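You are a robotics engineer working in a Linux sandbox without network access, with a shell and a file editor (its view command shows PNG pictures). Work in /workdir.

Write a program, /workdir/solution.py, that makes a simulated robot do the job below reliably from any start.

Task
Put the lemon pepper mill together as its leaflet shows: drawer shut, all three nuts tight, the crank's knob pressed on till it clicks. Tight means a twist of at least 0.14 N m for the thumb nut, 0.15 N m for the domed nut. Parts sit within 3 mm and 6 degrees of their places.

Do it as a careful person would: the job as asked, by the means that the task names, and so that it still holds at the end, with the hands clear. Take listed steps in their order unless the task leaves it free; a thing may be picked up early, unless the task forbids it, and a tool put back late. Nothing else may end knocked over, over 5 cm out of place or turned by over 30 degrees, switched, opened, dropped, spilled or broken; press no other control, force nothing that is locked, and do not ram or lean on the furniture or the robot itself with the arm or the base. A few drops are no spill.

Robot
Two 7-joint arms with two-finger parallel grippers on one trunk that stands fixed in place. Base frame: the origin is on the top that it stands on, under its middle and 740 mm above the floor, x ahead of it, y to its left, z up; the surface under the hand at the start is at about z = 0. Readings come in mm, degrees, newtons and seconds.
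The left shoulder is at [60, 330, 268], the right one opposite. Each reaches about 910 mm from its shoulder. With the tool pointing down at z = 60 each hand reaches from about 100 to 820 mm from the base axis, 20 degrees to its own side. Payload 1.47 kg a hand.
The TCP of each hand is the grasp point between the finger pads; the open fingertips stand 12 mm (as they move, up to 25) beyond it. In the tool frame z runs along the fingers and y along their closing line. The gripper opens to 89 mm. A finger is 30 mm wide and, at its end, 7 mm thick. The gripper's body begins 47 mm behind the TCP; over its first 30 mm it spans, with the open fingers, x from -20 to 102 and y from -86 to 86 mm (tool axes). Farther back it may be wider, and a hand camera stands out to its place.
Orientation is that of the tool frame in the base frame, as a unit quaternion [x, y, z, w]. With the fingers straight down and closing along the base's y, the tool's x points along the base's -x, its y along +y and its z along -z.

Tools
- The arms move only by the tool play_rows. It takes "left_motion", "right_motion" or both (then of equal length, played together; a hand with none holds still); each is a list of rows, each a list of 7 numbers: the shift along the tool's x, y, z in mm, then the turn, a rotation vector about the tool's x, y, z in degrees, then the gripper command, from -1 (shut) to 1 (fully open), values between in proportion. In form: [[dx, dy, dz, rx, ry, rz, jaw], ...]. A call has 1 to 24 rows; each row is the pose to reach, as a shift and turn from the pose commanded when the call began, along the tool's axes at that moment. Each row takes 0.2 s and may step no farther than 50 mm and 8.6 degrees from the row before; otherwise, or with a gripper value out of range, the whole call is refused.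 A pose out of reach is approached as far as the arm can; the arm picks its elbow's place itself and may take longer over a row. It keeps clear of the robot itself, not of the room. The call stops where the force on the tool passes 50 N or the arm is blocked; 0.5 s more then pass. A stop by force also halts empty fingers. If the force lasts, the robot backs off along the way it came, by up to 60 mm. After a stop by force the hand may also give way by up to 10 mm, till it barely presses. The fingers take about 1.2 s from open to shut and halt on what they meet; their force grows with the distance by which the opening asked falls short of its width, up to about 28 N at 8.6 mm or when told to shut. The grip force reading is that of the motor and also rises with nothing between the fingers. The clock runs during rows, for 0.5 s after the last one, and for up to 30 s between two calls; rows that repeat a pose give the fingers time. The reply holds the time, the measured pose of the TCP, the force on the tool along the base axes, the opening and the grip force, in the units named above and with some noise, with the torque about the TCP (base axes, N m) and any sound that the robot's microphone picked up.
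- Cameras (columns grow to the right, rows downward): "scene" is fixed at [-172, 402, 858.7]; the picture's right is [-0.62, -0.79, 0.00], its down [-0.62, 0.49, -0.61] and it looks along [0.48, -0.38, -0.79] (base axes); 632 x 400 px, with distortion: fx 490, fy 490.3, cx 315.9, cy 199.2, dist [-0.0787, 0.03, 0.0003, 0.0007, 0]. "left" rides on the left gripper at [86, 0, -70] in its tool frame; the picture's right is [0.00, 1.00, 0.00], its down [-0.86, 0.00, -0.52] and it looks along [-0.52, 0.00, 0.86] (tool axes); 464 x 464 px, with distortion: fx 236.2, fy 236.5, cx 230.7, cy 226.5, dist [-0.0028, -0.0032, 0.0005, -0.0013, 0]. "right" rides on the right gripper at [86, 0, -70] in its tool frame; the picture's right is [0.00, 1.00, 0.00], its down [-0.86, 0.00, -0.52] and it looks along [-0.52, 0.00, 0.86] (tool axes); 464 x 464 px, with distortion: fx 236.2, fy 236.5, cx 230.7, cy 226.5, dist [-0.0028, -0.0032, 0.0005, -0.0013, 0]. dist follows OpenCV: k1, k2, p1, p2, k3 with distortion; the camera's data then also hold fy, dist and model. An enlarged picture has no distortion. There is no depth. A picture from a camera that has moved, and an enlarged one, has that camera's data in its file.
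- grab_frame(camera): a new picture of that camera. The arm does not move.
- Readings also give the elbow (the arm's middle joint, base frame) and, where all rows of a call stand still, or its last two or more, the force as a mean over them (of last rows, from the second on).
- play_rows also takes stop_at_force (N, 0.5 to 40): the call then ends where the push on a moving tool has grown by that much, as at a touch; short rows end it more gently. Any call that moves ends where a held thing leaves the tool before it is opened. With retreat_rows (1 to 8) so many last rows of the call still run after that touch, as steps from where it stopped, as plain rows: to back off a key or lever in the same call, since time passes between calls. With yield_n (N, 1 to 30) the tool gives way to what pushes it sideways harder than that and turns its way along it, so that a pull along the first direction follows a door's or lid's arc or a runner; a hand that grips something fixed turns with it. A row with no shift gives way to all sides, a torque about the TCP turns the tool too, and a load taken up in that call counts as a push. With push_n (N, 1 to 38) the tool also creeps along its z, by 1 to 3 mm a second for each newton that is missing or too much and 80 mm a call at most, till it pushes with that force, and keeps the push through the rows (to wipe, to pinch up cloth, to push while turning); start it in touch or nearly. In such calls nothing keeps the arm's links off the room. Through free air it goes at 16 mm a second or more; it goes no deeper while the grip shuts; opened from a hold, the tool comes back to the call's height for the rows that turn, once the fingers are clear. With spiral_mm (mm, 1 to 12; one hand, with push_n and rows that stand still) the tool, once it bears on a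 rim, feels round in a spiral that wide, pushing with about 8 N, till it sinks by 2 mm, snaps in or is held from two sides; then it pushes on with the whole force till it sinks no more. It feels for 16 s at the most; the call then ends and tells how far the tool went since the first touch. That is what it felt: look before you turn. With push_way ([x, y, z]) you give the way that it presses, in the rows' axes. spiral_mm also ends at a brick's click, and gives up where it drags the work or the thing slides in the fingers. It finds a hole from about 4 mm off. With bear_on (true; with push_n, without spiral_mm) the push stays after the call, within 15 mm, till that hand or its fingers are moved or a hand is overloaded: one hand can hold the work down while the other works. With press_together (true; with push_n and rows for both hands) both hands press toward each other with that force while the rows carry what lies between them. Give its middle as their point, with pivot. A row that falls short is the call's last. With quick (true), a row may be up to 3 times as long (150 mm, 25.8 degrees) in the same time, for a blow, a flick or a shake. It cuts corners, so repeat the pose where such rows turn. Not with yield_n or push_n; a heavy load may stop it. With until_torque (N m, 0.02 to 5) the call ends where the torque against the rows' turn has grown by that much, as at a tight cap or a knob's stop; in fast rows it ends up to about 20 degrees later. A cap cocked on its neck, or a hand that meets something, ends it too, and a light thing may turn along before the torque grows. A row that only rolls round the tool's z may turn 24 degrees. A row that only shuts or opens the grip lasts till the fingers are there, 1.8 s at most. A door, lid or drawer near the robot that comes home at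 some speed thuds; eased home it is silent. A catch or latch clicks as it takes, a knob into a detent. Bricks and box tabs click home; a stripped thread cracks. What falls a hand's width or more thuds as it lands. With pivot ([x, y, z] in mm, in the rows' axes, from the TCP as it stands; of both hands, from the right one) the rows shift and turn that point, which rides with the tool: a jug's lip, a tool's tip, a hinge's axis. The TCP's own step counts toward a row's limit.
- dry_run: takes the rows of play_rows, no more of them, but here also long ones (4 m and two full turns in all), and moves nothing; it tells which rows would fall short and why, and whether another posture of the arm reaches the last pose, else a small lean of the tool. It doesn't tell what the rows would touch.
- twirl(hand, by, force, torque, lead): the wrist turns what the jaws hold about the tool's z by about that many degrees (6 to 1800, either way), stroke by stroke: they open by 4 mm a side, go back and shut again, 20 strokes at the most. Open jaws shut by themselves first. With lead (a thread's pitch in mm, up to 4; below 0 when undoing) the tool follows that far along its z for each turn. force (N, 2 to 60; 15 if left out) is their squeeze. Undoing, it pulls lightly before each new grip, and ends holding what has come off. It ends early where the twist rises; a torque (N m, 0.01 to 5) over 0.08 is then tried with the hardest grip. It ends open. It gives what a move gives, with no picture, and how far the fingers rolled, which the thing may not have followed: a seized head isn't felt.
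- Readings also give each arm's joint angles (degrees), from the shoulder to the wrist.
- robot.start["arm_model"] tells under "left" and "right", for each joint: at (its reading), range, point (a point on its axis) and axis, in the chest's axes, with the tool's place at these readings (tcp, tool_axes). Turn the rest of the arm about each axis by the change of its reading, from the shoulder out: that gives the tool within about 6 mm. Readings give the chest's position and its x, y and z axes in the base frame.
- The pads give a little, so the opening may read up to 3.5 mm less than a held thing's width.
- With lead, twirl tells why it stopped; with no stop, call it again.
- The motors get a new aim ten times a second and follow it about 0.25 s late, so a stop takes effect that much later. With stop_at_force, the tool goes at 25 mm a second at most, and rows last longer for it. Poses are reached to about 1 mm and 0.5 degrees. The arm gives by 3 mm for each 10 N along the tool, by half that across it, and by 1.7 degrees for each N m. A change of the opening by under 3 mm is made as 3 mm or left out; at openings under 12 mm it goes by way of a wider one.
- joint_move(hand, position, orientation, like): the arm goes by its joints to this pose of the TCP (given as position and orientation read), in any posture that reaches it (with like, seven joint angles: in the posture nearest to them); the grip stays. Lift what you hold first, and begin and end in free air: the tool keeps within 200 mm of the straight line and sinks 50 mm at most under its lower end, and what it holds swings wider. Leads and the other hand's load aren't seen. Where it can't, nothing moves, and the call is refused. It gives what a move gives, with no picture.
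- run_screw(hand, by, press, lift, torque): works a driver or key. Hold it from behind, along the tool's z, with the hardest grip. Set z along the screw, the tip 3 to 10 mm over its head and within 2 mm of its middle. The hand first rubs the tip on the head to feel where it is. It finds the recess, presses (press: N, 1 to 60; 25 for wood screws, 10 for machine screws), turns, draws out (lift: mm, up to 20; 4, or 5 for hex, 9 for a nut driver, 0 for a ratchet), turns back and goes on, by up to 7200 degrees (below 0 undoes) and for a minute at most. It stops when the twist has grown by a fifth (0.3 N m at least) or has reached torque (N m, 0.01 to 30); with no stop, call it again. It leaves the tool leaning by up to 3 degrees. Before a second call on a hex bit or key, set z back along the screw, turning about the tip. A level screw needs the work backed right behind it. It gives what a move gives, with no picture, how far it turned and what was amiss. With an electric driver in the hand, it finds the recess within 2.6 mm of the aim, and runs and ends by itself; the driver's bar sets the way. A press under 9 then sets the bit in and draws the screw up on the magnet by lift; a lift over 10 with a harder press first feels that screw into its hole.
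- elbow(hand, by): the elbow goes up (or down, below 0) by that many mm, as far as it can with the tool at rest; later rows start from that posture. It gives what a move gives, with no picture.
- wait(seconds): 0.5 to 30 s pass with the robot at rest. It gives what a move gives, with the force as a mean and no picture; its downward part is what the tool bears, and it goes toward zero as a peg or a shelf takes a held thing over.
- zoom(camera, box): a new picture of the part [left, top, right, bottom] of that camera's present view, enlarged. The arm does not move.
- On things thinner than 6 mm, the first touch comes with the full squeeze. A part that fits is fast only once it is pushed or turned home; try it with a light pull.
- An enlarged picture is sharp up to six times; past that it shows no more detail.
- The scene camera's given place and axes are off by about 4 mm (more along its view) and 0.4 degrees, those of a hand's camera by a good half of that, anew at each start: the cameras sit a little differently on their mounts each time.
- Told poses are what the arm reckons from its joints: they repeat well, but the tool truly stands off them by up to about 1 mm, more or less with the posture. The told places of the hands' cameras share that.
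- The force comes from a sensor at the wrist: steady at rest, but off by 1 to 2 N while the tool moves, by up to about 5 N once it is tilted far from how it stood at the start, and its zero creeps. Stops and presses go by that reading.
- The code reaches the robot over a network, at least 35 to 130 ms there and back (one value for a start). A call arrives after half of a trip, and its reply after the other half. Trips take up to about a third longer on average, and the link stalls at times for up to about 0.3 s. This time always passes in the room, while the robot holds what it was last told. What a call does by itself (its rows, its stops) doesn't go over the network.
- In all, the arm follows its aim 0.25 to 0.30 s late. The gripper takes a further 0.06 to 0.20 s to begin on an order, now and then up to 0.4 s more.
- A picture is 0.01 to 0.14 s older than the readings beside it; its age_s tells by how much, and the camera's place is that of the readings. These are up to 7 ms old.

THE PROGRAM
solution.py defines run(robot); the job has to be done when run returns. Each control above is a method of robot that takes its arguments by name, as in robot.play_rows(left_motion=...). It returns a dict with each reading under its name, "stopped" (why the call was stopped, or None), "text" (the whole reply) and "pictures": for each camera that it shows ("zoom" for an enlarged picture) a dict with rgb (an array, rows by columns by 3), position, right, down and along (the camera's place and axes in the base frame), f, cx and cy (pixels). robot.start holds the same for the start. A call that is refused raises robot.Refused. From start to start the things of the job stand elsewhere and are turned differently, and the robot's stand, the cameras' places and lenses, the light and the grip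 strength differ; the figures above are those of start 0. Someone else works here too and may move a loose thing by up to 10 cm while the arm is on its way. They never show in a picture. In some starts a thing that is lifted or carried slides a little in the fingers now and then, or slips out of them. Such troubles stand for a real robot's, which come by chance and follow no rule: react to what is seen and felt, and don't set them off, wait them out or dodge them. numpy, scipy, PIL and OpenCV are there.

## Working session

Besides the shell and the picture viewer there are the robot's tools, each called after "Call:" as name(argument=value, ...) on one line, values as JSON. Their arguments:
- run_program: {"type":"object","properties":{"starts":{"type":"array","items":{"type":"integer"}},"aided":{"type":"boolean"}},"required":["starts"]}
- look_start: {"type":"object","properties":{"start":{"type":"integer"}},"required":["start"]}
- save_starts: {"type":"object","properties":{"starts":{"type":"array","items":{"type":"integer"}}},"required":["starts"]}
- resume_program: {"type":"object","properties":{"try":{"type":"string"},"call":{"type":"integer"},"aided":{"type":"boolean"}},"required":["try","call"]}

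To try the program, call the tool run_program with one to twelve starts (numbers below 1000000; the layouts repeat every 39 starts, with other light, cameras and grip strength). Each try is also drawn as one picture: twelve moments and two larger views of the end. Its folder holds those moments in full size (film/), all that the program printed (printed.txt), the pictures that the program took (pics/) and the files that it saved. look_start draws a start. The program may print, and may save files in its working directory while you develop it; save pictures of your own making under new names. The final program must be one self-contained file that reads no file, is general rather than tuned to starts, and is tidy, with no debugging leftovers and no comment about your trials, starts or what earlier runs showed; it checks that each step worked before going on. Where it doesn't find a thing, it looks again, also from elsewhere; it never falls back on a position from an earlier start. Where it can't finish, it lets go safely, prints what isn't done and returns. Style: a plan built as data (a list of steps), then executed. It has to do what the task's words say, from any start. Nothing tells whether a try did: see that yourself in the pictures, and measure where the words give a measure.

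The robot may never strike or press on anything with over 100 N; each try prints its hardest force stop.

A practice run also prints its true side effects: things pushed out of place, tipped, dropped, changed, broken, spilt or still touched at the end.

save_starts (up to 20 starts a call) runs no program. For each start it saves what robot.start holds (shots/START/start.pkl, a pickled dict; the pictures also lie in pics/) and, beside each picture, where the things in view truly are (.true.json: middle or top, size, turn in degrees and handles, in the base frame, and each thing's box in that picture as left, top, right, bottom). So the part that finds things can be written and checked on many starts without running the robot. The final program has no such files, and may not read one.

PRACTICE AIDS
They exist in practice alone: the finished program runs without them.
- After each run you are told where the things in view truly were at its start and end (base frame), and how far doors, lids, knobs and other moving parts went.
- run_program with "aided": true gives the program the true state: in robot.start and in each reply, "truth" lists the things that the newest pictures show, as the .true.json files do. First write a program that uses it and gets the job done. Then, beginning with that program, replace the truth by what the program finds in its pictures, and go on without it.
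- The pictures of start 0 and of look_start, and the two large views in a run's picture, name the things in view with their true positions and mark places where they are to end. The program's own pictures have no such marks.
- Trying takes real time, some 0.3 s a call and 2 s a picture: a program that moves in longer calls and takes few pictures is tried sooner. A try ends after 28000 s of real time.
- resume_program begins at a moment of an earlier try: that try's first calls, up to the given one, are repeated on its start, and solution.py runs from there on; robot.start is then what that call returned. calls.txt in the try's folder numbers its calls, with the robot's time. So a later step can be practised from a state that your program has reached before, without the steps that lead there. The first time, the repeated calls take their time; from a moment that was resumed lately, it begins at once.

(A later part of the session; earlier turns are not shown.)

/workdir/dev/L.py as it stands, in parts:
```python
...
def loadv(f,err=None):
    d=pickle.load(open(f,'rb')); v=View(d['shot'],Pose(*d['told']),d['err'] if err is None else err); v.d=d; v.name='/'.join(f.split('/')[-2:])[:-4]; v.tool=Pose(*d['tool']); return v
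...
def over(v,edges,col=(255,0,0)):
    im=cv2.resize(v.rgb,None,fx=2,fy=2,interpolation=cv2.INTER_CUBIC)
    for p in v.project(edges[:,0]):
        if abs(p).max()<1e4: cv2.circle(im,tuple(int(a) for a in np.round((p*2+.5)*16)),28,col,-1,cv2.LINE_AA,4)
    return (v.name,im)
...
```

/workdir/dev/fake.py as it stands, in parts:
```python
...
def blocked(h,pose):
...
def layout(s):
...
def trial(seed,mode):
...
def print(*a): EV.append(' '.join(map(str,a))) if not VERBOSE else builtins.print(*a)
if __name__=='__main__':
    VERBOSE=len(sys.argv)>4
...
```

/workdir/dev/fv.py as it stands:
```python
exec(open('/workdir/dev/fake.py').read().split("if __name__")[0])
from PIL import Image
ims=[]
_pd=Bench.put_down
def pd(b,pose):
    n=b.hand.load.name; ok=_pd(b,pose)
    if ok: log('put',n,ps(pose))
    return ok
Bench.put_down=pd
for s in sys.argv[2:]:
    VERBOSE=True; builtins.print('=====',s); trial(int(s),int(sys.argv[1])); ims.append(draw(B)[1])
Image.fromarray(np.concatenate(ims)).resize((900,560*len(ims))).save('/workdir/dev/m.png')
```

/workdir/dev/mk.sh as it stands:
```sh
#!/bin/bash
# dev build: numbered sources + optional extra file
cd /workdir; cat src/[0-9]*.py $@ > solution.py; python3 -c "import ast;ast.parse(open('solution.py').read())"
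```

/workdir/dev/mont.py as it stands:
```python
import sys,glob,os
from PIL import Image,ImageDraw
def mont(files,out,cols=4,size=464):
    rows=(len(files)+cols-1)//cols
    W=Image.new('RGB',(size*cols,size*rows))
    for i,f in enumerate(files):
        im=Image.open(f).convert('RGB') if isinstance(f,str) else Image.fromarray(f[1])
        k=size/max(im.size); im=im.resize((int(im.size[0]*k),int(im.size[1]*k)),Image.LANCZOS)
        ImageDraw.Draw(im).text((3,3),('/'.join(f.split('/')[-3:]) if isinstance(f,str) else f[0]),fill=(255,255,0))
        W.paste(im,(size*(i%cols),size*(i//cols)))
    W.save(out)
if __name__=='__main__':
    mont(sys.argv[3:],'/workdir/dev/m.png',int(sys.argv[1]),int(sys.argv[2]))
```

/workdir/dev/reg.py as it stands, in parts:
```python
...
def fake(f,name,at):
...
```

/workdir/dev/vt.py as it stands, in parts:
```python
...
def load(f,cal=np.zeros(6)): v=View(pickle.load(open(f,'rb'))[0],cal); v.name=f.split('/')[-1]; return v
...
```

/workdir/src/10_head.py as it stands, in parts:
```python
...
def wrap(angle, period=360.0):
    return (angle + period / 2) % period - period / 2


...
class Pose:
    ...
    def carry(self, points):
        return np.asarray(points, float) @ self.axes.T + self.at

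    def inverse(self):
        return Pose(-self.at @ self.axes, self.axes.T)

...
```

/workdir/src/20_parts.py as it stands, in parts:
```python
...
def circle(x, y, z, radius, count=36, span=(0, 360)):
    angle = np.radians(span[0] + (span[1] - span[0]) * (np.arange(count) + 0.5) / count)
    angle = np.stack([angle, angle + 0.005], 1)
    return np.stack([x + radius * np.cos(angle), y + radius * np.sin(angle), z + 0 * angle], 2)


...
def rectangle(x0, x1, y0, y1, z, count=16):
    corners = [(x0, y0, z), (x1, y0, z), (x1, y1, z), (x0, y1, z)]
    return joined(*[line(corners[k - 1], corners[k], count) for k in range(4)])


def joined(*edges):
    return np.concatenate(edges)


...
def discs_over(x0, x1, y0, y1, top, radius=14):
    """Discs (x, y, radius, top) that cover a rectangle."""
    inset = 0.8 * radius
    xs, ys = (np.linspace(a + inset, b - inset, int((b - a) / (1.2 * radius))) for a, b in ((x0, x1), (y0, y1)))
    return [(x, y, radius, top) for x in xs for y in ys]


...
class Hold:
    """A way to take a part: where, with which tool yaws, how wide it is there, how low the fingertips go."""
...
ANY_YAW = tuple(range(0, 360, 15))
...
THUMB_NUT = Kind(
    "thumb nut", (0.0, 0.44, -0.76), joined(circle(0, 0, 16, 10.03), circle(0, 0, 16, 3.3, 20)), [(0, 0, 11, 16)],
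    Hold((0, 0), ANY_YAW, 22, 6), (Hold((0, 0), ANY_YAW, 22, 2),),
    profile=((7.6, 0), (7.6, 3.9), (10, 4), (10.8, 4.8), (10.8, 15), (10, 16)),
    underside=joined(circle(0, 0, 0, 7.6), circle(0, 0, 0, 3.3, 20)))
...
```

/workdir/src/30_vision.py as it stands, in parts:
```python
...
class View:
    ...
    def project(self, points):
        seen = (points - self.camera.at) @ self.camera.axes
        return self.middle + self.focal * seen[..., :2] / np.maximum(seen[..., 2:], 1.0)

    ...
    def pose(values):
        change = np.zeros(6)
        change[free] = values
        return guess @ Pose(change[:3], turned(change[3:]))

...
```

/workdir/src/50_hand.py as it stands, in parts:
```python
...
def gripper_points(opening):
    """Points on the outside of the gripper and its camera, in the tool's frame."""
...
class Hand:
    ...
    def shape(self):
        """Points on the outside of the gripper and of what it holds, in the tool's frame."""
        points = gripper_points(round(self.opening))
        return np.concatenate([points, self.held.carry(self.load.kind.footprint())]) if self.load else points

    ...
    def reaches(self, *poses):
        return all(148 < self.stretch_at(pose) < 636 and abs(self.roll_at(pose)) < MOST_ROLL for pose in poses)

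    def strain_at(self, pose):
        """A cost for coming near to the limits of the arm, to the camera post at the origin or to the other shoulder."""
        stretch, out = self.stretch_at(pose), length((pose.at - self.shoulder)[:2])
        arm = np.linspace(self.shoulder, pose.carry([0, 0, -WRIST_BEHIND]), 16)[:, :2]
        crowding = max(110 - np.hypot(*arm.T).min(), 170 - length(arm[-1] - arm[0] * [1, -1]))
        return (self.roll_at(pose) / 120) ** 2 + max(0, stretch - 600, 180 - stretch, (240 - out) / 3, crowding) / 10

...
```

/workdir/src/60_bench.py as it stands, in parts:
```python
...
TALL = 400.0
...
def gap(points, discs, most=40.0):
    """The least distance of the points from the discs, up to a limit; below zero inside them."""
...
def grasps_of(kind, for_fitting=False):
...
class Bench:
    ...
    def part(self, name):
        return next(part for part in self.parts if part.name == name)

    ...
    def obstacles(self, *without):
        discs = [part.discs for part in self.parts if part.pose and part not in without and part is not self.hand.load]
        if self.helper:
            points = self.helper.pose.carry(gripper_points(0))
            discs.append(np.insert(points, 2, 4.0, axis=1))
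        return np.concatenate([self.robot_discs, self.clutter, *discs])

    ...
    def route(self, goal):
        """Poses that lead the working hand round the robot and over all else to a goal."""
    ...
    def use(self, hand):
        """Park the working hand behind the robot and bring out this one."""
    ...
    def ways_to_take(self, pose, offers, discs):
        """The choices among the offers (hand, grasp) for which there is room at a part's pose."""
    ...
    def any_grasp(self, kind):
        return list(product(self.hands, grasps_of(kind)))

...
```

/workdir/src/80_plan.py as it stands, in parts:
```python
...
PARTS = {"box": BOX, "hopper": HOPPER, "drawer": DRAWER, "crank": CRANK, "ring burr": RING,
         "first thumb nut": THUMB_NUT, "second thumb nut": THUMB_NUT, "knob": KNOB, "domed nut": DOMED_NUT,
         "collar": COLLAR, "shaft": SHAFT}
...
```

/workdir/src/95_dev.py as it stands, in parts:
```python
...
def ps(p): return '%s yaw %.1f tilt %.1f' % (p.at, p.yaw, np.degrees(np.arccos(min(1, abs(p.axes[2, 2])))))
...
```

View /workdir/dev/s31.png

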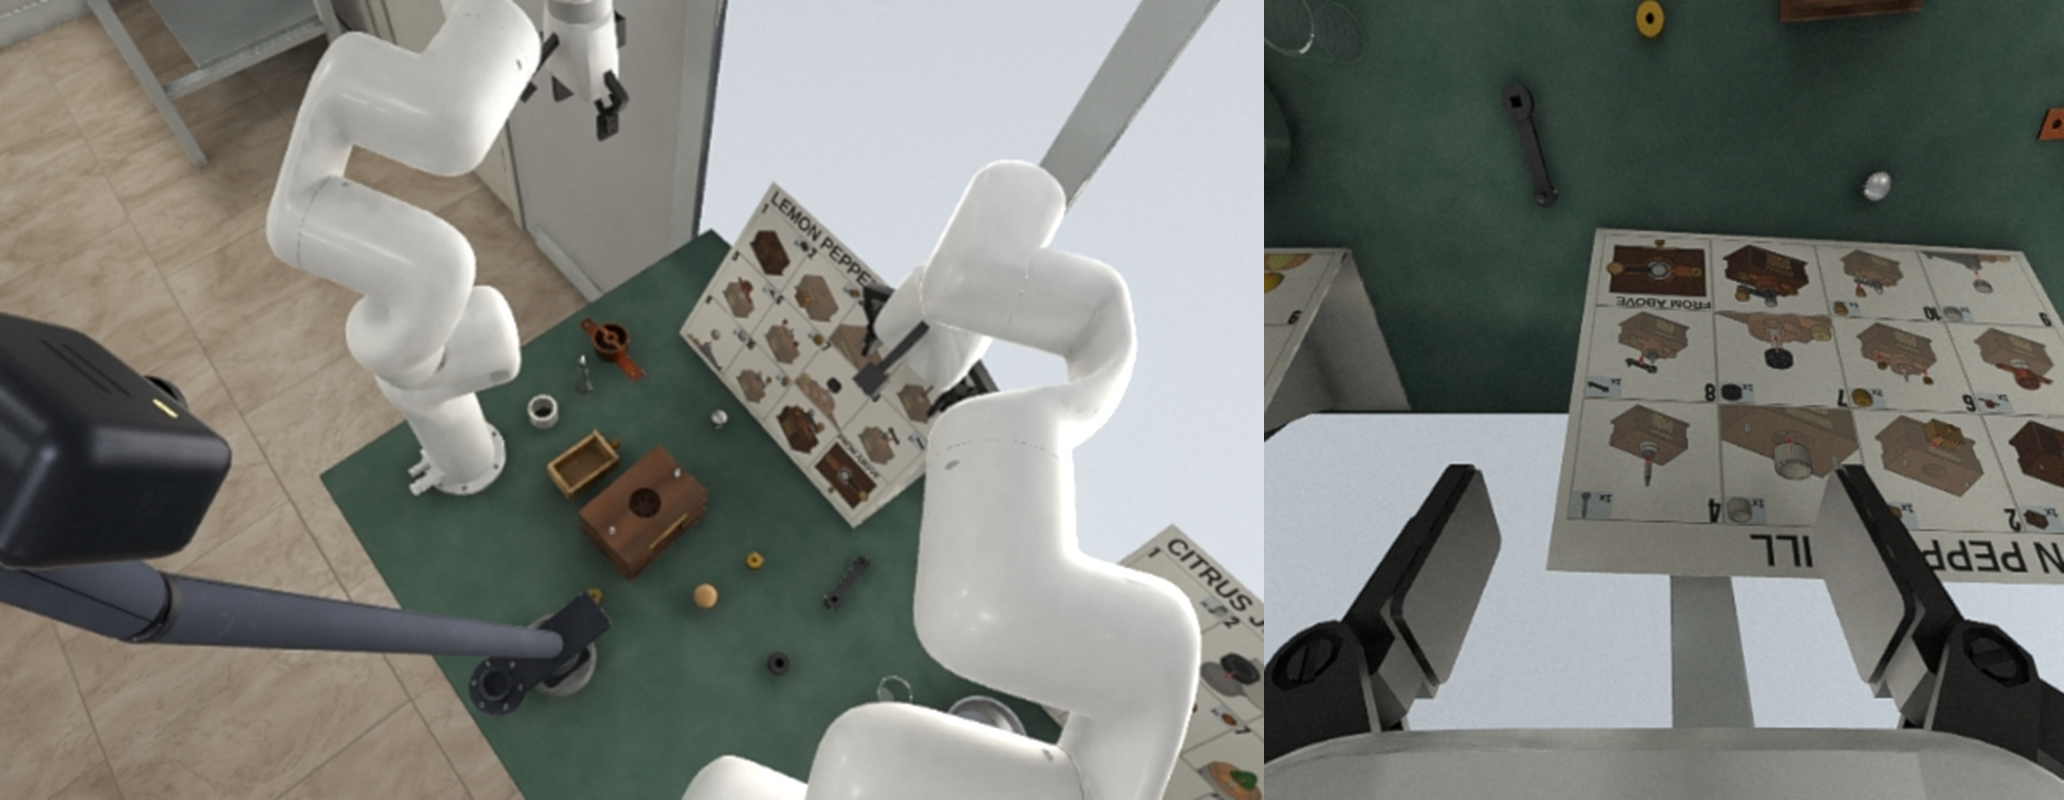

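```bash
cd /workdir && cat > /tmp/t50.py <<'EOF'
import sys
sys.argv=['x']
src=open('/workdir/dev/fake.py').read().replace("if __name__=='__main__':","if 0:")
exec(src)
VERBOSE=False
trial(31,0); b=B
for p in b.parts: builtins.print(p.name,ps(p.pose))
p=b.part('second thumb nut')
C=b.ways_to_take(p.pose,b.any_grasp(p.kind),b.obstacles(p))
for c in sorted(C,key=lambda c:c[0])[:30]:
    b.use(c[1])
    builtins.print('%.1f'%c[0],c[1].side,ps(c[2][1]),'%.0f'%c[2][1].dip,[blocked(c[1],x) for x in c[2]],[(i,blocked(c[1],x)) for i,x in enumerate(b.route(c[2][0])) if blocked(c[1],x)])
builtins.print(len(C))
EOF
OMP_NUM_THREADS=1 python3 /tmp/t50.py
```

```text
31 FAIL set the second thumb nut on ['Trying to set the second thumb nut on: no hand can get at the second thumb nut.']
box [272.48  81.24   0.  ] yaw 35.0 tilt 0.0
hopper [272.48  81.24  74.  ] yaw 35.0 tilt 0.0
drawer [300.01  41.92   8.  ] yaw 35.0 tilt 0.0
crank [ 345.53 -176.08    0.  ] yaw 10.0 tilt 0.0
ring burr [272.48  81.24  56.  ] yaw -10.0 tilt 0.0
first thumb nut [323.27 116.8   78.  ] yaw 35.0 tilt 0.0
second thumb nut [85. 34.  0.] yaw 168.0 tilt 0.0
knob [205. -62.   0.] yaw -154.0 tilt 0.0
domed nut [406. 136.   0.] yaw -128.0 tilt 0.0
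collar [ 226. -190.    0.] yaw 41.0 tilt 0.0
shaft [272.48  81.24  56.  ] yaw -145.0 tilt 0.0
0
```

```bash
cd /workdir && cat > /tmp/t50.py <<'EOF'
import sys
sys.argv=['x']
src=open('/workdir/dev/fake.py').read().replace("if __name__=='__main__':","if 0:")
exec(src)
VERBOSE=False
rng=np.random.default_rng(0); DROP=False; EV=[]; STAT=dict(swings=0,takes=0)
b=layout(31)
p=b.part('second thumb nut')
out=[]
for spare in (16,10):
  for lean in (15,30,-30,40,-40,45,-45,55,-55):
    k=replace(THUMB_NUT,other_holds=(),hold=Hold((0,0),ANY_YAW,22,2,spare,(lean,)))
    r=[]
    for g in grasps_of(k):
        t=p.pose@g.tool; P=t.carry(gripper_points(22+spare))
        r.append((gap(P,b.robot_discs),t.yaw,gap(P,b.obstacles(p)),P[:,2].min(),[h.side for h in b.hands if h.reaches(t)],[round(h.strain_at(t),1) for h in b.hands]))
    r.sort(reverse=True); builtins.print(spare,lean,[('%.1f yaw %.0f all %.1f z %.0f %s %s'%x) for x in r[:3]])
EOF
OMP_NUM_THREADS=1 python3 /tmp/t50.py; grep -n "POST" -r dev/*.py | head
```

```text
16 15 ["-0.2 yaw -132 all -11.3 z 3 ['right', 'left'] [0.1, 1.0]", "-3.5 yaw -147 all -12.1 z 3 ['right', 'left'] [0.1, 0.8]", "-6.6 yaw -117 all -10.3 z 3 ['right', 'left'] [np.float64(0.8), 2.3]"]
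16 30 ["2.0 yaw -132 all -11.6 z 2 ['right', 'left'] [0.1, 3.1]", "-1.2 yaw -147 all -13.2 z 2 ['right', 'left'] [0.1, 0.6]", "-4.2 yaw -117 all -11.5 z 2 ['right'] [0.0, 5.8]"]
16 -30 ["2.0 yaw 48 all -11.6 z 2 ['right', 'left'] [1.6, 2.7]", "-1.2 yaw 33 all -8.7 z 2 ['right', 'left'] [1.4, 0.5]", '-4.2 yaw 63 all -11.5 z 2 [] [1.8, 4.8]']
16 40 ["4.0 yaw -132 all -12.4 z 2 ['right', 'left'] [0.0, 3.5]", "1.0 yaw -147 all -13.1 z 2 ['right', 'left'] [0.1, 0.5]", "-1.9 yaw -117 all -11.5 z 2 ['right'] [0.0, 6.7]"]
16 -40 ["4.0 yaw 48 all -11.9 z 2 ['right', 'left'] [1.6, 3.3]", "1.0 yaw 33 all -13.5 z 2 ['right', 'left'] [1.4, 0.6]", '-1.9 yaw 63 all -11.5 z 2 [] [1.9, 6.0]']
16 45 ["5.3 yaw -132 all -11.8 z -2 ['right', 'left'] [0.0, 3.3]", "2.3 yaw -147 all -12.8 z -2 ['right', 'left'] [0.1, 0.4]", "-0.6 yaw -117 all -11.7 z -2 ['right'] [0.1, 6.8]"]
16 -45 ["5.3 yaw 48 all -11.8 z 2 ['right', 'left'] [1.7, 3.2]", "2.3 yaw 33 all -12.4 z 2 ['right', 'left'] [1.4, 0.7]", '-0.6 yaw 63 all -11.7 z 2 [] [1.9, 6.3]']
16 55 ["8.0 yaw -132 all -13.0 z -22 ['right', 'left'] [0.0, 2.1]", "5.2 yaw -147 all -13.6 z -22 ['right', 'left'] [0.1, 0.4]", "2.5 yaw -117 all -12.2 z -22 ['right'] [1.0, 6.3]"]
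16 -55 ["8.0 yaw 48 all -13.0 z 2 ['right', 'left'] [1.7, 2.2]", "5.2 yaw 33 all -13.3 z 2 ['right', 'left'] [1.5, 0.8]", '2.5 yaw 63 all -12.2 z 2 [] [2.9, 6.0]']
10 15 ["-1.7 yaw -132 all -11.3 z 2 ['right', 'left'] [0.1, 1.0]", "-4.5 yaw -147 all -12.1 z 2 ['right', 'left'] [0.1, 0.8]", "-7.0 yaw -117 all -10.3 z 2 ['right', 'left'] [np.float64(0.8), 2.3]"]
10 30 ["0.4 yaw -132 all -11.6 z 2 ['right', 'left'] [0.1, 3.1]", "-2.2 yaw -147 all -13.2 z 2 ['right', 'left'] [0.1, 0.6]", "-4.7 yaw -117 all -11.5 z 2 ['right'] [0.0, 5.8]"]
10 -30 ["0.4 yaw 48 all -11.6 z 2 ['right', 'left'] [1.6, 2.7]", "-2.2 yaw 33 all -8.7 z 2 ['right', 'left'] [1.4, 0.5]", '-4.7 yaw 63 all -11.5 z 2 [] [1.8, 4.8]']
10 40 ["2.5 yaw -132 all -12.4 z 2 ['right', 'left'] [0.0, 3.5]", "-0.0 yaw -147 all -13.1 z 2 ['right', 'left'] [0.1, 0.5]", "-2.4 yaw -117 all -11.5 z 2 ['right'] [0.0, 6.7]"]
10 -40 ["2.5 yaw 48 all -11.9 z 2 ['right', 'left'] [1.6, 3.3]", "-0.0 yaw 33 all -13.5 z 2 ['right', 'left'] [1.4, 0.6]", '-2.4 yaw 63 all -11.5 z 2 [] [1.9, 6.0]']
10 45 ["3.8 yaw -132 all -11.8 z -2 ['right', 'left'] [0.0, 3.3]", "1.3 yaw -147 all -12.8 z -2 ['right', 'left'] [0.1, 0.4]", "-1.1 yaw -117 all -11.7 z -2 ['right'] [0.1, 6.8]"]
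10 -45 ["3.8 yaw 48 all -11.8 z 2 ['right', 'left'] [1.7, 3.2]", "1.3 yaw 33 all -12.4 z 2 ['right', 'left'] [1.4, 0.7]", '-1.1 yaw 63 all -11.7 z 2 [] [1.9, 6.3]']
10 55 ["6.6 yaw -132 all -12.2 z -22 ['right', 'left'] [0.0, 2.1]", "4.2 yaw -147 all -13.6 z -22 ['right', 'left'] [0.1, 0.4]", "1.9 yaw -117 all -11.9 z -22 ['right'] [1.0, 6.3]"]
10 -55 ["6.6 yaw 48 all -12.2 z 1 ['right', 'left'] [1.7, 2.2]", "4.2 yaw 33 all -13.3 z 1 ['right', 'left'] [1.5, 0.8]", '1.9 yaw 63 all -11.9 z 1 [] [2.9, 6.0]']
dev/t32.py:5:    known=np.concatenate([KINDS[t['name']].discs_at(true_pose(t)) for t in T if t['name'] in KINDS]+[np.array(POST+[(60,s*330,68,14) for s in(-1,1)],float)])
```

```bash
cd /workdir && cat dev/L.py | head -40; d=$(ls -d runs/051_start10); ls $d | grep "^v0[01]" | head -20; ls $d/film | head -20
```

```text
import glob,sys,pickle,re,os
sys.path.insert(0,'/workdir/dev')
from mont import mont
exec(''.join(open(f).read() for f in sorted(glob.glob('/workdir/src/[0-9]*.py'))))
def log(*a):
    if VERBOSE: print('##',*a)
VERBOSE=False
def trace(h): pass
def loadv(f,err=None):
    d=pickle.load(open(f,'rb')); v=View(d['shot'],Pose(*d['told']),d['err'] if err is None else err); v.d=d; v.name='/'.join(f.split('/')[-2:])[:-4]; v.tool=Pose(*d['tool']); return v
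def rundir(n): return sorted(glob.glob('/workdir/runs/%03d_*'%int(n)))[0]
def over(v,edges,col=(255,0,0)):
    im=cv2.resize(v.rgb,None,fx=2,fy=2,interpolation=cv2.INTER_CUBIC)
    for p in v.project(edges[:,0]):
        if abs(p).max()<1e4: cv2.circle(im,tuple(int(a) for a in np.round((p*2+.5)*16)),28,col,-1,cv2.LINE_AA,4)
    return (v.name,im)
import json
def layout(s):
    T={}
    for f in glob.glob(f'/workdir/shots/{s%39}/pics/*.true.json'):
        for t in json.load(open(f))['things']: T[(t['name'],tuple(t['centre']))]=t
    return list(T.values())
def truths(views):
    T={}
    for v in views:
        for t in v.d['truth'] or []: T[(t['name'],tuple(np.round(np.array(t['centre'][:2])/1000+0.0003,1)) if t['name'] in('thumb nut','leaflet') else 0)]=t
    return list(T.values())
if __name__=='__main__':
    cols,size=int(sys.argv[1]),int(sys.argv[2])
    ims=[]
    for f in sys.argv[3:]:
        v=loadv(f); e=re.sub(r'v(\d+)_\w+.pkl',r'e\1.pkl',f)
        ims.append(over(v,pickle.load(open(e,'rb'))) if os.path.exists(e) else (v.name,v.rgb))
    mont(ims,'/workdir/dev/m.png',cols,size)
v001_overview.pkl
v002_overview.pkl
v003_overview.pkl
v004_overview.pkl
v005_overview.pkl
v006_overview.pkl
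v007_overview.pkl
v008_overview.pkl
v009_overview.pkl
v010_overview.pkl
v011_overview.pkl
v012_overview.pkl
v013_overview.pkl
v014_overview.pkl
v015_calibrate.pkl
v016_calibrate.pkl
v017_calibrate.pkl
v018_calibrate.pkl
v019_make_out.pkl
00_0s.png
01_51s.png
02_106s.png
03_173s.png
04_269s.png
05_416s.png
06_639s.png
07_789s.png
08_973s.png
09_1203s.png
10_1482s.png
11_1773s.png
```

```bash
cd /workdir && cat > /tmp/t51.py <<'EOF'
exec(open('/workdir/dev/L.py').read().split("if __name__")[0])
ims=[]; C=[]
for f in glob.glob('/workdir/runs/05[01]*/v*_overview.pkl')+glob.glob('/workdir/runs/04[89]*/v*_overview.pkl'):
    d=pickle.load(open(f,'rb')); cam=Pose(*d['told']); s=cam.inverse().carry([50,0,100]); u=s[:2]/s[2]*d['shot']['f']+[d['shot']['cx'],d['shot']['cy']]
    h,w=d['shot']['rgb'].shape[:2]
    if s[2]>0 and 30<u[0]<w-30 and 30<u[1]<h-30: C.append((tuple(np.round(cam.at/40)),f))
C=list(dict(C).values()); print(len(C))
E=joined(circle(50,0,108,32),circle(0,0,108,32),circle(0,0,0,52),circle(0,0,50,52))
for f in C[:6]: ims.append(over(loadv(f),E))
mont(ims,'/workdir/dev/m.png',3,660)
EOF
python3 /tmp/t51.py
```

```text
8
```

View /workdir/dev/m.png

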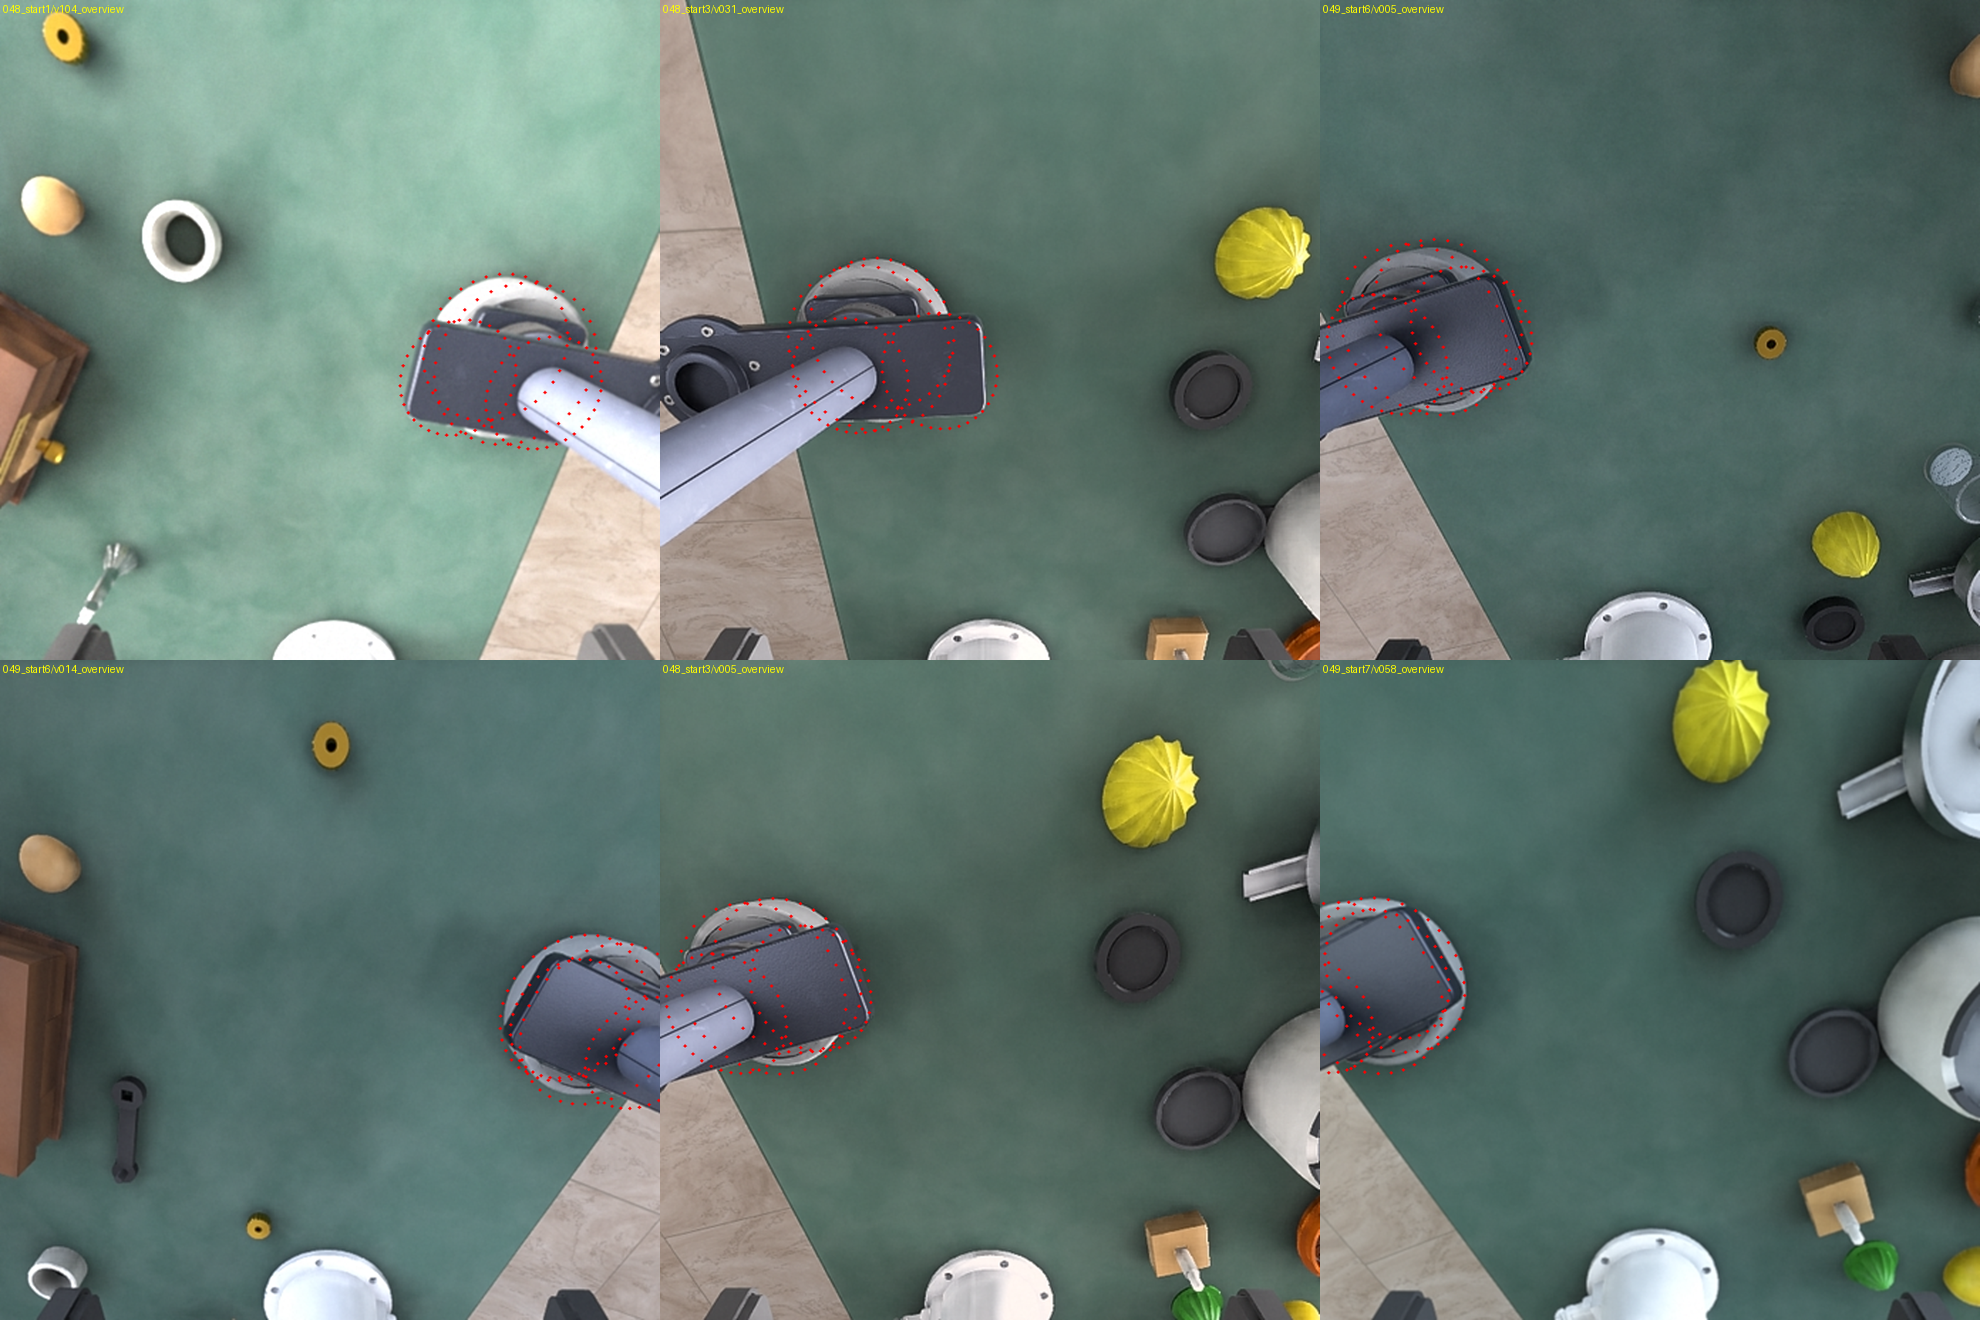

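```bash
cd /workdir && cat > /tmp/t51.py <<'EOF'
exec(open('/workdir/dev/L.py').read().split("if __name__")[0])
ims=[]
E=joined(rectangle(-76,76,-28,28,108,30))
for f in ['048_start1/v104_overview','048_start3/v031_overview','049_start6/v005_overview','049_start6/v014_overview']:
    v=loadv('/workdir/runs/'+f+'.pkl'); n,im=over(v,E); c=(v.project(np.array([40,0,108.]))*2).astype(int); c=np.clip(c,200,np.array(im.shape[1::-1])-200)
    ims.append((n,im[c[1]-200:c[1]+200,c[0]-200:c[0]+200].copy()))
mont(ims,'/workdir/dev/m.png',4,400)
EOF
python3 /tmp/t51.py
```

```text
(no output)
```

View /workdir/dev/m.png

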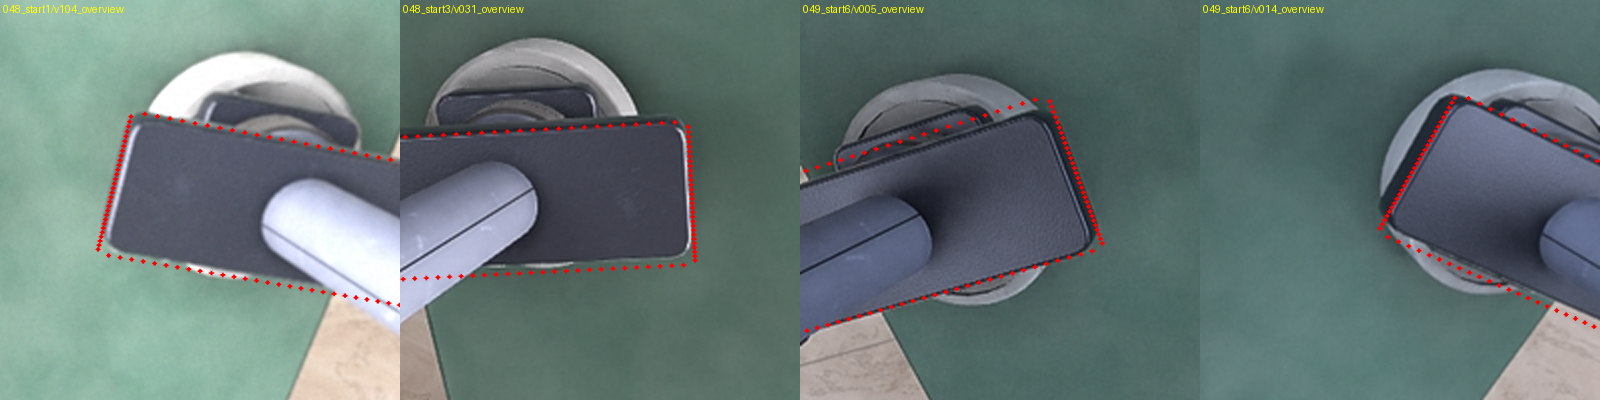

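```bash
cd /workdir && cat > /tmp/e1.py <<'EOF'
import sys
sys.path.insert(0,'dev'); from ed import F
with F('60') as f:
    f.rep('''POST = [(0, 0, 52, 50), (50, 0, 32, 108), (0, 0, 32, 108), (-50, 0, 32, 108), (0, 0, 25, TALL)]''',
          '''POST = [(0, 0, 52, 50), (0, 0, 32, 108), (0, 0, 25, TALL), *discs_over(-75, 75, -26, 26, 108, 10)]''')
EOF
python3 /tmp/e1.py && dev/mk.sh; export OMP_NUM_THREADS=1 OPENBLAS_NUM_THREADS=1; python3 dev/fv.py 1 31 12 21 2>&1 | grep -v "height\|slide\|ledge\|drawer out" | cut -c1-200
```

```text
===== 31
## site [272.  81.   0.] yaw 35.0 tilt 0.0 from [212.  81.   0.] yaw 5.0 tilt 0.0 90 []
## take box left (0, 36) lean 0 cost 2.0
## put box [272.  81.   0.] yaw 35.0 tilt 0.0
## take drawer right (0, 19) lean 0 cost 8.5
## take ring burr right (0, 0) lean 0 cost 5.5
## take shaft right (0, 0) lean 0 cost 2.3
## take hopper left (0, 0) lean 0 cost 1.5
## take first thumb nut left (0, 0) lean 0 cost 1.3
## take second thumb nut right (0, 0) lean 30 cost 12.5
## put second thumb nut [ 90. 105.   0.] yaw 168.0 tilt 0.0
## take second thumb nut right (0, 0) lean 0 cost 4.5
## take collar left (0, 0) lean 0 cost 1.3
## take crank left (30, 0) lean 0 cost 2.1
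## take domed nut left (0, 0) lean 0 cost 3.1
## crank held right 20 [0. 0. 0.] cost 1.8
## take knob right (0, 0) lean 0 cost 2.2
31 ok 12 6 23s 
===== 12
## site [347.  -5.   0.] yaw -111.0 tilt 0.0 from [347.  -5.   0.] yaw -171.0 tilt 0.0 90 []
## take box left (0, 36) lean 0 cost 1.5
## put box [347.  -5.   0.] yaw -111.0 tilt 0.0
## take drawer left (0, 19) lean 0 cost 2.2
## take ring burr left (0, 0) lean 0 cost 1.7
## take shaft left (0, 0) lean 0 cost 3.8
## put shaft [375. 180.   0.] yaw 2.0 tilt 0.0
## take shaft left (0, 0) lean 0 cost 1.3
## take hopper right (0, 0) lean 0 cost 1.3
## take first thumb nut right (0, 0) lean 0 cost 1.8
## take second thumb nut left (0, 0) lean 0 cost 5.4
## take collar left (0, 0) lean -30 cost 5.5
## put collar [ 195. -255.    0.] yaw 110.0 tilt 0.0
## take collar left (0, 0) lean 0 cost 3.2
## take crank left (30, 0) lean 15 cost 4.1
## put crank [ 105. -105.    0.] yaw -129.0 tilt 0.0
Trying to set the crank on: the crank cannot be taken in the way that is needed.
## TROUBLE set the crank on the crank cannot be taken in the way that is needed
## take crank left (42, 0) lean -15 cost 3.5
## put crank [ 270. -195.    0.] yaw -129.0 tilt 0.0
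## take crank left (30, 0) lean 0 cost 1.5
## take domed nut left (0, 0) lean 0 cost 1.3
## crank held left 20 [0. 0. 0.] cost 1.5
## take knob left (0, 0) lean 0 cost 1.3
12 ok 15 3 4s 
===== 21
## site [347.  -2.   0.] yaw 31.0 tilt 0.0 from [377.  -2.   0.] yaw 91.0 tilt 0.0 90 []
## take box left (0, 36) lean 0 cost 1.4
## put box [347.  -2.   0.] yaw 31.0 tilt 0.0
## take drawer left (0, 81.5) lean 0 cost 3.1
## put drawer [120.  75.   0.] yaw -114.0 tilt 0.0
## take drawer left (0, 19) lean 0 cost 3.7
## take ring burr right (0, 0) lean 0 cost 1.3
## take shaft left (0, 0) lean 0 cost 1.3
## take hopper left (0, 0) lean 0 cost 1.3
## take first thumb nut left (0, 0) lean 0 cost 1.6
## take second thumb nut left (0, 0) lean 0 cost 2.2
## take collar right (0, 0) lean 0 cost 5.3
## take crank right (30, 0) lean 0 cost 2.4
## take domed nut right (0, 0) lean 0 cost 1.3
## crank held right 20 [0. 0. 0.] cost 1.2
## take knob left (0, 0) lean -15 cost 3.6
## put knob [  90. -165.    0.] yaw 10.0 tilt 0.0
Trying to set the knob on: the knob cannot be taken in the way that is needed.
## TROUBLE set the knob on the knob cannot be taken in the way that is needed
## take knob left (0, 0) lean 15 cost 3.0
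## put knob [ 195. -180.    0.] yaw 10.0 tilt 0.0
## take knob left (0, 0) lean 0 cost 1.3
21 ok 14 5 6s 
```

```bash
cd /workdir && cat > /tmp/e1.py <<'EOF'
import sys
sys.path.insert(0,'dev'); from ed import F
with F('60') as f:
    f.rep('''        places = []
        for turn in range(0, 360, 30):
''','''        bother = np.linalg.norm(spots - here.at[:2], axis=1) / 40 + np.maximum(0, 200 - spots[:, 0]) / 15
        places = []
        for turn in range(0, 360, 30):
''')
    f.rep('''cost = 900 / np.clip(free, 1, 70) + np.linalg.norm(spots - here.at[:2], axis=1) / 40 + abs(wrap(turn)) / 60''','''cost = 900 / np.clip(free, 1, 70) + bother + abs(wrap(turn)) / 60''')
EOF
python3 /tmp/e1.py && dev/mk.sh; export OMP_NUM_THREADS=1 OPENBLAS_NUM_THREADS=1; python3 dev/fv.py 1 31 12 21 2>&1 | grep  "put\|ok\|FAIL" | cut -c1-200
nohup python3 dev/fake.py 0 117 2 > /tmp/f2.txt 2>&1 &
nohup python3 dev/fake.py 39 195 1 > /tmp/f1.txt 2>&1 &
```

```text
## put box [272.  81.   0.] yaw 35.0 tilt 0.0
## put second thumb nut [195. 210.   0.] yaw 168.0 tilt 0.0
31 ok 12 6 22s 
## put box [347.  -5.   0.] yaw -111.0 tilt 0.0
## put shaft [375. 180.   0.] yaw 2.0 tilt 0.0
## put collar [ 195. -255.    0.] yaw 110.0 tilt 0.0
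## put crank [ 270. -225.    0.] yaw -159.0 tilt 0.0
12 ok 14 3 3s 
## put box [347.  -2.   0.] yaw 31.0 tilt 0.0
## put drawer [225. 300.   0.] yaw -84.0 tilt 0.0
## put knob [ 195. -180.    0.] yaw 10.0 tilt 0.0
21 ok 13 5 6s 
```

```bash
renice 19 -p $(pgrep -f dev/fake.py) >/dev/null; nproc; df -h /workdir | tail -1; du -sh /workdir/runs
```

```text
2
/dev/vda        252G  6.7G   75G   9% /
5.2G	/workdir/runsbash: renice: command not found
```

Call:
run_program(starts=[31,12,27,20], aided=true)

```text
start 31: the program ran to its end; ended at 1719 s after 1188 calls; force stops 0; side effects: none; picture: runs/052_start31/film.png
truly, at the start (base frame, mm): mill box middle [212.0, 81.0, 44.0], turned 5.0 degrees; mill drawer middle [200.0, 198.0, 20.0], turned 90.0 degrees; ring burr middle [197.0, 313.0, 14.0], turned -35.0 degrees; burr shaft middle [278.0, 315.0, 46.0], turned -133.0 degrees; copper hopper middle [356.0, 346.0, 18.0], turned 91.0 degrees; setting collar middle [226.0, -190.0, 7.0], turned 41.0 degrees; crank middle [380.0, -170.0, 12.0], turned 10.0 degrees; thumb nut middle [294.0, -66.0, 8.0], turned -50.0 degrees; thumb nut middle [85.0, 34.0, 8.0], turned 168.0 degrees; domed nut middle [406.0, 136.0, 10.0], turned -128.0 degrees; crank knob middle [205.0, -62.0, 17.0], turned -154.0 degrees; leaflet middle [550.0, 86.0, 133.0], turned -93.0 degrees; juice glass middle [300.0, -310.0, 31.0], turned -90.0 degrees
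truly, at the end (base frame, mm): mill box middle [272.0, 81.0, 44.0], turned 35.0 degrees; mill drawer middle [283.0, 66.0, 28.0], turned 35.0 degrees; ring burr middle [272.0, 80.0, 70.0], turned 26.0 degrees; burr shaft middle [273.0, 80.0, 102.0], turned 22.0 degrees; copper hopper middle [272.0, 80.0, 92.0], turned 35.0 degrees; setting collar middle [273.0, 80.0, 117.0], turned 117.0 degrees; crank middle [301.0, 101.0, 137.0], turned 36.0 degrees; thumb nut middle [323.0, 116.0, 86.0], turned -15.0 degrees; thumb nut middle [221.0, 46.0, 86.0], turned 72.0 degrees; domed nut middle [273.0, 80.0, 147.0], turned -99.0 degrees; crank knob middle [331.0, 123.0, 151.0], turned -135.0 degrees; juicer base middle [281.0, -575.0, 54.0], turned -90.0 degrees; leaflet middle [559.0, -575.0, 133.0], turned -90.0 degrees; spouted juice bowl middle [338.0, -425.0, 20.0], turned -90.0 degrees; juice glass middle [300.0, -310.0, 31.0], turned -90.0 degrees; large cone middle [210.0, -360.0, 28.0], turned -90.0 degrees
Trying to set the crank on: the left hand was stopped: stopped in row 6 (left hand): the held thing left the tool; the commanded pose is now the measured one.

start 12: the program ran to its end; ended at 1063 s after 1052 calls; force stops 0; side effects: pm collar is still touched; picture: runs/052_start12/film.png
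truly, at the start (base frame, mm): mill box middle [347.0, -5.0, 44.0], turned -171.0 degrees; mill drawer middle [144.0, 89.0, 20.0], turned -93.0 degrees; ring burr middle [380.0, 157.0, 14.0], turned 151.0 degrees; burr shaft middle [303.0, 102.0, 46.0], turned 2.0 degrees; copper hopper middle [283.0, 257.0, 18.0], turned -104.0 degrees; setting collar middle [8.0, -196.0, 7.0], turned 110.0 degrees; crank middle [77.0, -107.0, 12.0], turned 171.0 degrees; thumb nut middle [277.0, -205.0, 8.0], turned 159.0 degrees; thumb nut middle [239.0, -113.0, 8.0], turned 58.0 degrees; domed nut middle [181.0, -160.0, 10.0], turned 25.0 degrees; crank knob middle [178.0, -22.0, 17.0], turned -117.0 degrees; leaflet middle [563.0, 34.0, 133.0], turned -90.0 degrees; juice glass middle [300.0, -360.0, 31.0], turned -90.0 degrees
truly, at the end (base frame, mm): mill box middle [347.0, -6.0, 44.0], turned -111.0 degrees; mill drawer middle [330.0, 1.0, 28.0], turned -111.0 degrees; ring burr middle [348.0, -7.0, 70.0], turned 144.0 degrees; burr shaft middle [348.0, -6.0, 102.0], turned -21.0 degrees; copper hopper middle [348.0, -6.0, 92.0], turned -111.0 degrees; setting collar middle [8.0, -196.0, 22.0], turned 112.0 degrees; crank middle [77.0, -107.0, 12.0], turned 171.0 degrees; thumb nut middle [325.0, -64.0, 86.0], turned 16.0 degrees; crank knob middle [178.0, -22.0, 17.0], turned -117.0 degrees; large cone middle [210.0, -410.0, 28.0], turned -90.0 degrees; juice glass middle [300.0, -360.0, 31.0], turned -90.0 degrees; drip coaster middle [190.0, -500.0, 8.0], turned -90.0 degrees; spouted juice bowl middle [338.0, -475.0, 20.0], turned -90.0 degrees
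Trying to slide the drawer in: the drawer is not where it was.
Trying to set the collar on: the arm cannot bring the collar to its place.
Trying to set the collar on: there is no free place for the collar.
Trying to set the collar on: there is no free place for the collar.
Trying to set the collar on: there is no free place for the collar.
Trying to set the collar on: there is no free place for the collar.
Trying to set the collar on: there is no free place for the collar.
Trying to set the collar on: there is no free place for the collar.
Trying to set the collar on: there is no free place for the collar.
Not done: set the collar on; set the crank on; set the domed nut on; tighten the domed nut; turn the crank along the box; set the knob on; press the knob on; true the crank.
Trying to take the hands away: there is no free place for the collar.
Trying to take the hands away: there is no free place for the collar.
Trying to take the hands away: there is no free place for the collar.
Trying to take the hands away: there is no free place for the collar.
Trying to take the hands away: there is no free place for the collar.
Trying to take the hands away: there is no free place for the collar.
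Trying to take the hands away: there is no free place for the collar.
Trying to take the hands away: there is no free place for the collar.

start 27: the program ran to its end; ended at 1143 s after 801 calls; force stops 0; side effects: none; picture: runs/052_start27/film.png
truly, at the start (base frame, mm): mill box middle [201.0, 78.0, 44.0], turned 104.0 degrees; mill drawer middle [233.0, 294.0, 20.0], turned -76.0 degrees; ring burr middle [415.0, 300.0, 14.0], turned 158.0 degrees; burr shaft middle [345.0, 319.0, 46.0], turned -69.0 degrees; copper hopper middle [337.0, 58.0, 18.0], turned -93.0 degrees; setting collar middle [150.0, -83.0, 7.0], turned -161.0 degrees; crank middle [378.0, 202.0, 12.0], turned -177.0 degrees; thumb nut middle [60.0, -129.0, 8.0], turned -47.0 degrees; thumb nut middle [465.0, -204.0, 8.0], turned 42.0 degrees; domed nut middle [98.0, -14.0, 10.0], turned 100.0 degrees; crank knob middle [334.0, -117.0, 17.0], turned 73.0 degrees; leaflet middle [588.0, 85.0, 133.0], turned -94.0 degrees; juice glass middle [350.0, -310.0, 31.0], turned -90.0 degrees; large cone middle [260.0, -360.0, 28.0], turned -90.0 degrees; spouted juice bowl middle [388.0, -425.0, 20.0], turned -90.0 degrees
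truly, at the end (base frame, mm): mill box middle [200.0, 108.0, 44.0], turned 28.0 degrees; mill drawer middle [209.0, 92.0, 28.0], turned 28.0 degrees; ring burr middle [201.0, 108.0, 70.0], turned 140.0 degrees; burr shaft middle [202.0, 108.0, 103.0], turned -152.0 degrees; copper hopper middle [201.0, 108.0, 92.0], turned -152.0 degrees; setting collar middle [201.0, 108.0, 117.0], turned -87.0 degrees; crank middle [218.0, 76.0, 135.0], turned -62.0 degrees; thumb nut middle [255.0, 138.0, 86.0], turned 24.0 degrees; thumb nut middle [146.0, 79.0, 86.0], turned 19.0 degrees; domed nut middle [98.0, -14.0, 10.0], turned 100.0 degrees; crank knob middle [334.0, -117.0, 17.0], turned 73.0 degrees; juicer base middle [331.0, -575.0, 54.0], turned -90.0 degrees; spouted juice bowl middle [388.0, -425.0, 20.0], turned -90.0 degrees; juice glass middle [350.0, -310.0, 31.0], turned -90.0 degrees; large cone middle [260.0, -360.0, 28.0], turned -90.0 degrees; drip coaster middle [240.0, -450.0, 8.0], turned -90.0 degrees
Trying to set the first thumb nut on: the first thumb nut is not where it was.
Trying to set the domed nut on: no hand can get at the domed nut.
Trying to set the domed nut on: no hand can get at the domed nut.
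Trying to set the domed nut on: no hand can get at the domed nut.
Trying to set the domed nut on: no hand can get at the domed nut.
Trying to set the domed nut on: no hand can get at the domed nut.
Trying to set the domed nut on: no hand can get at the domed nut.
Trying to set the domed nut on: no hand can get at the domed nut.
Trying to set the domed nut on: no hand can get at the domed nut.
Not done: set the domed nut on; tighten the domed nut; turn the crank along the box; set the knob on; press the knob on; true the crank.

start 20: the program ran to its end; ended at 1716 s after 1196 calls; force stops 0; side effects: none; picture: runs/052_start20/film.png
truly, at the start (base frame, mm): mill box middle [305.0, 252.0, 44.0], turned 176.0 degrees; mill drawer middle [173.0, 449.0, 20.0], turned -106.0 degrees; ring burr middle [188.0, 601.0, 14.0], turned 149.0 degrees; burr shaft middle [286.0, 410.0, 46.0], turned 73.0 degrees; copper hopper middle [440.0, 484.0, 18.0], turned 77.0 degrees; setting collar middle [287.0, -1.0, 7.0], turned -142.0 degrees; crank middle [429.0, 111.0, 12.0], turned -159.0 degrees; thumb nut middle [361.0, 519.0, 8.0], turned -115.0 degrees; thumb nut middle [424.0, 240.0, 8.0], turned -147.0 degrees; domed nut middle [265.0, 89.0, 10.0], turned -104.0 degrees; crank knob middle [211.0, 137.0, 17.0], turned -121.0 degrees; leaflet middle [605.0, 291.0, 133.0], turned -89.0 degrees; juice glass middle [350.0, -110.0, 31.0], turned -90.0 degrees; large cone middle [260.0, -160.0, 28.0], turned -90.0 degrees; spouted juice bowl middle [388.0, -225.0, 20.0], turned -90.0 degrees
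truly, at the end (base frame, mm): mill box middle [306.0, 253.0, 44.0], turned 56.0 degrees; mill drawer middle [321.0, 243.0, 28.0], turned 56.0 degrees; ring burr middle [306.0, 253.0, 70.0], turned 70.0 degrees; burr shaft middle [307.0, 254.0, 102.0], turned 133.0 degrees; copper hopper middle [306.0, 253.0, 92.0], turned 56.0 degrees; setting collar middle [306.0, 254.0, 117.0], turned -151.0 degrees; crank middle [326.0, 283.0, 137.0], turned 57.0 degrees; thumb nut middle [271.0, 202.0, 86.0], turned -133.0 degrees; thumb nut middle [341.0, 304.0, 86.0], turned -87.0 degrees; domed nut middle [307.0, 254.0, 147.0], turned -169.0 degrees; crank knob middle [346.0, 314.0, 151.0], turned -18.0 degrees; leaflet middle [605.0, 291.0, 133.0], turned -89.0 degrees
Trying to slide the drawer in: something is in the way before the box.
```

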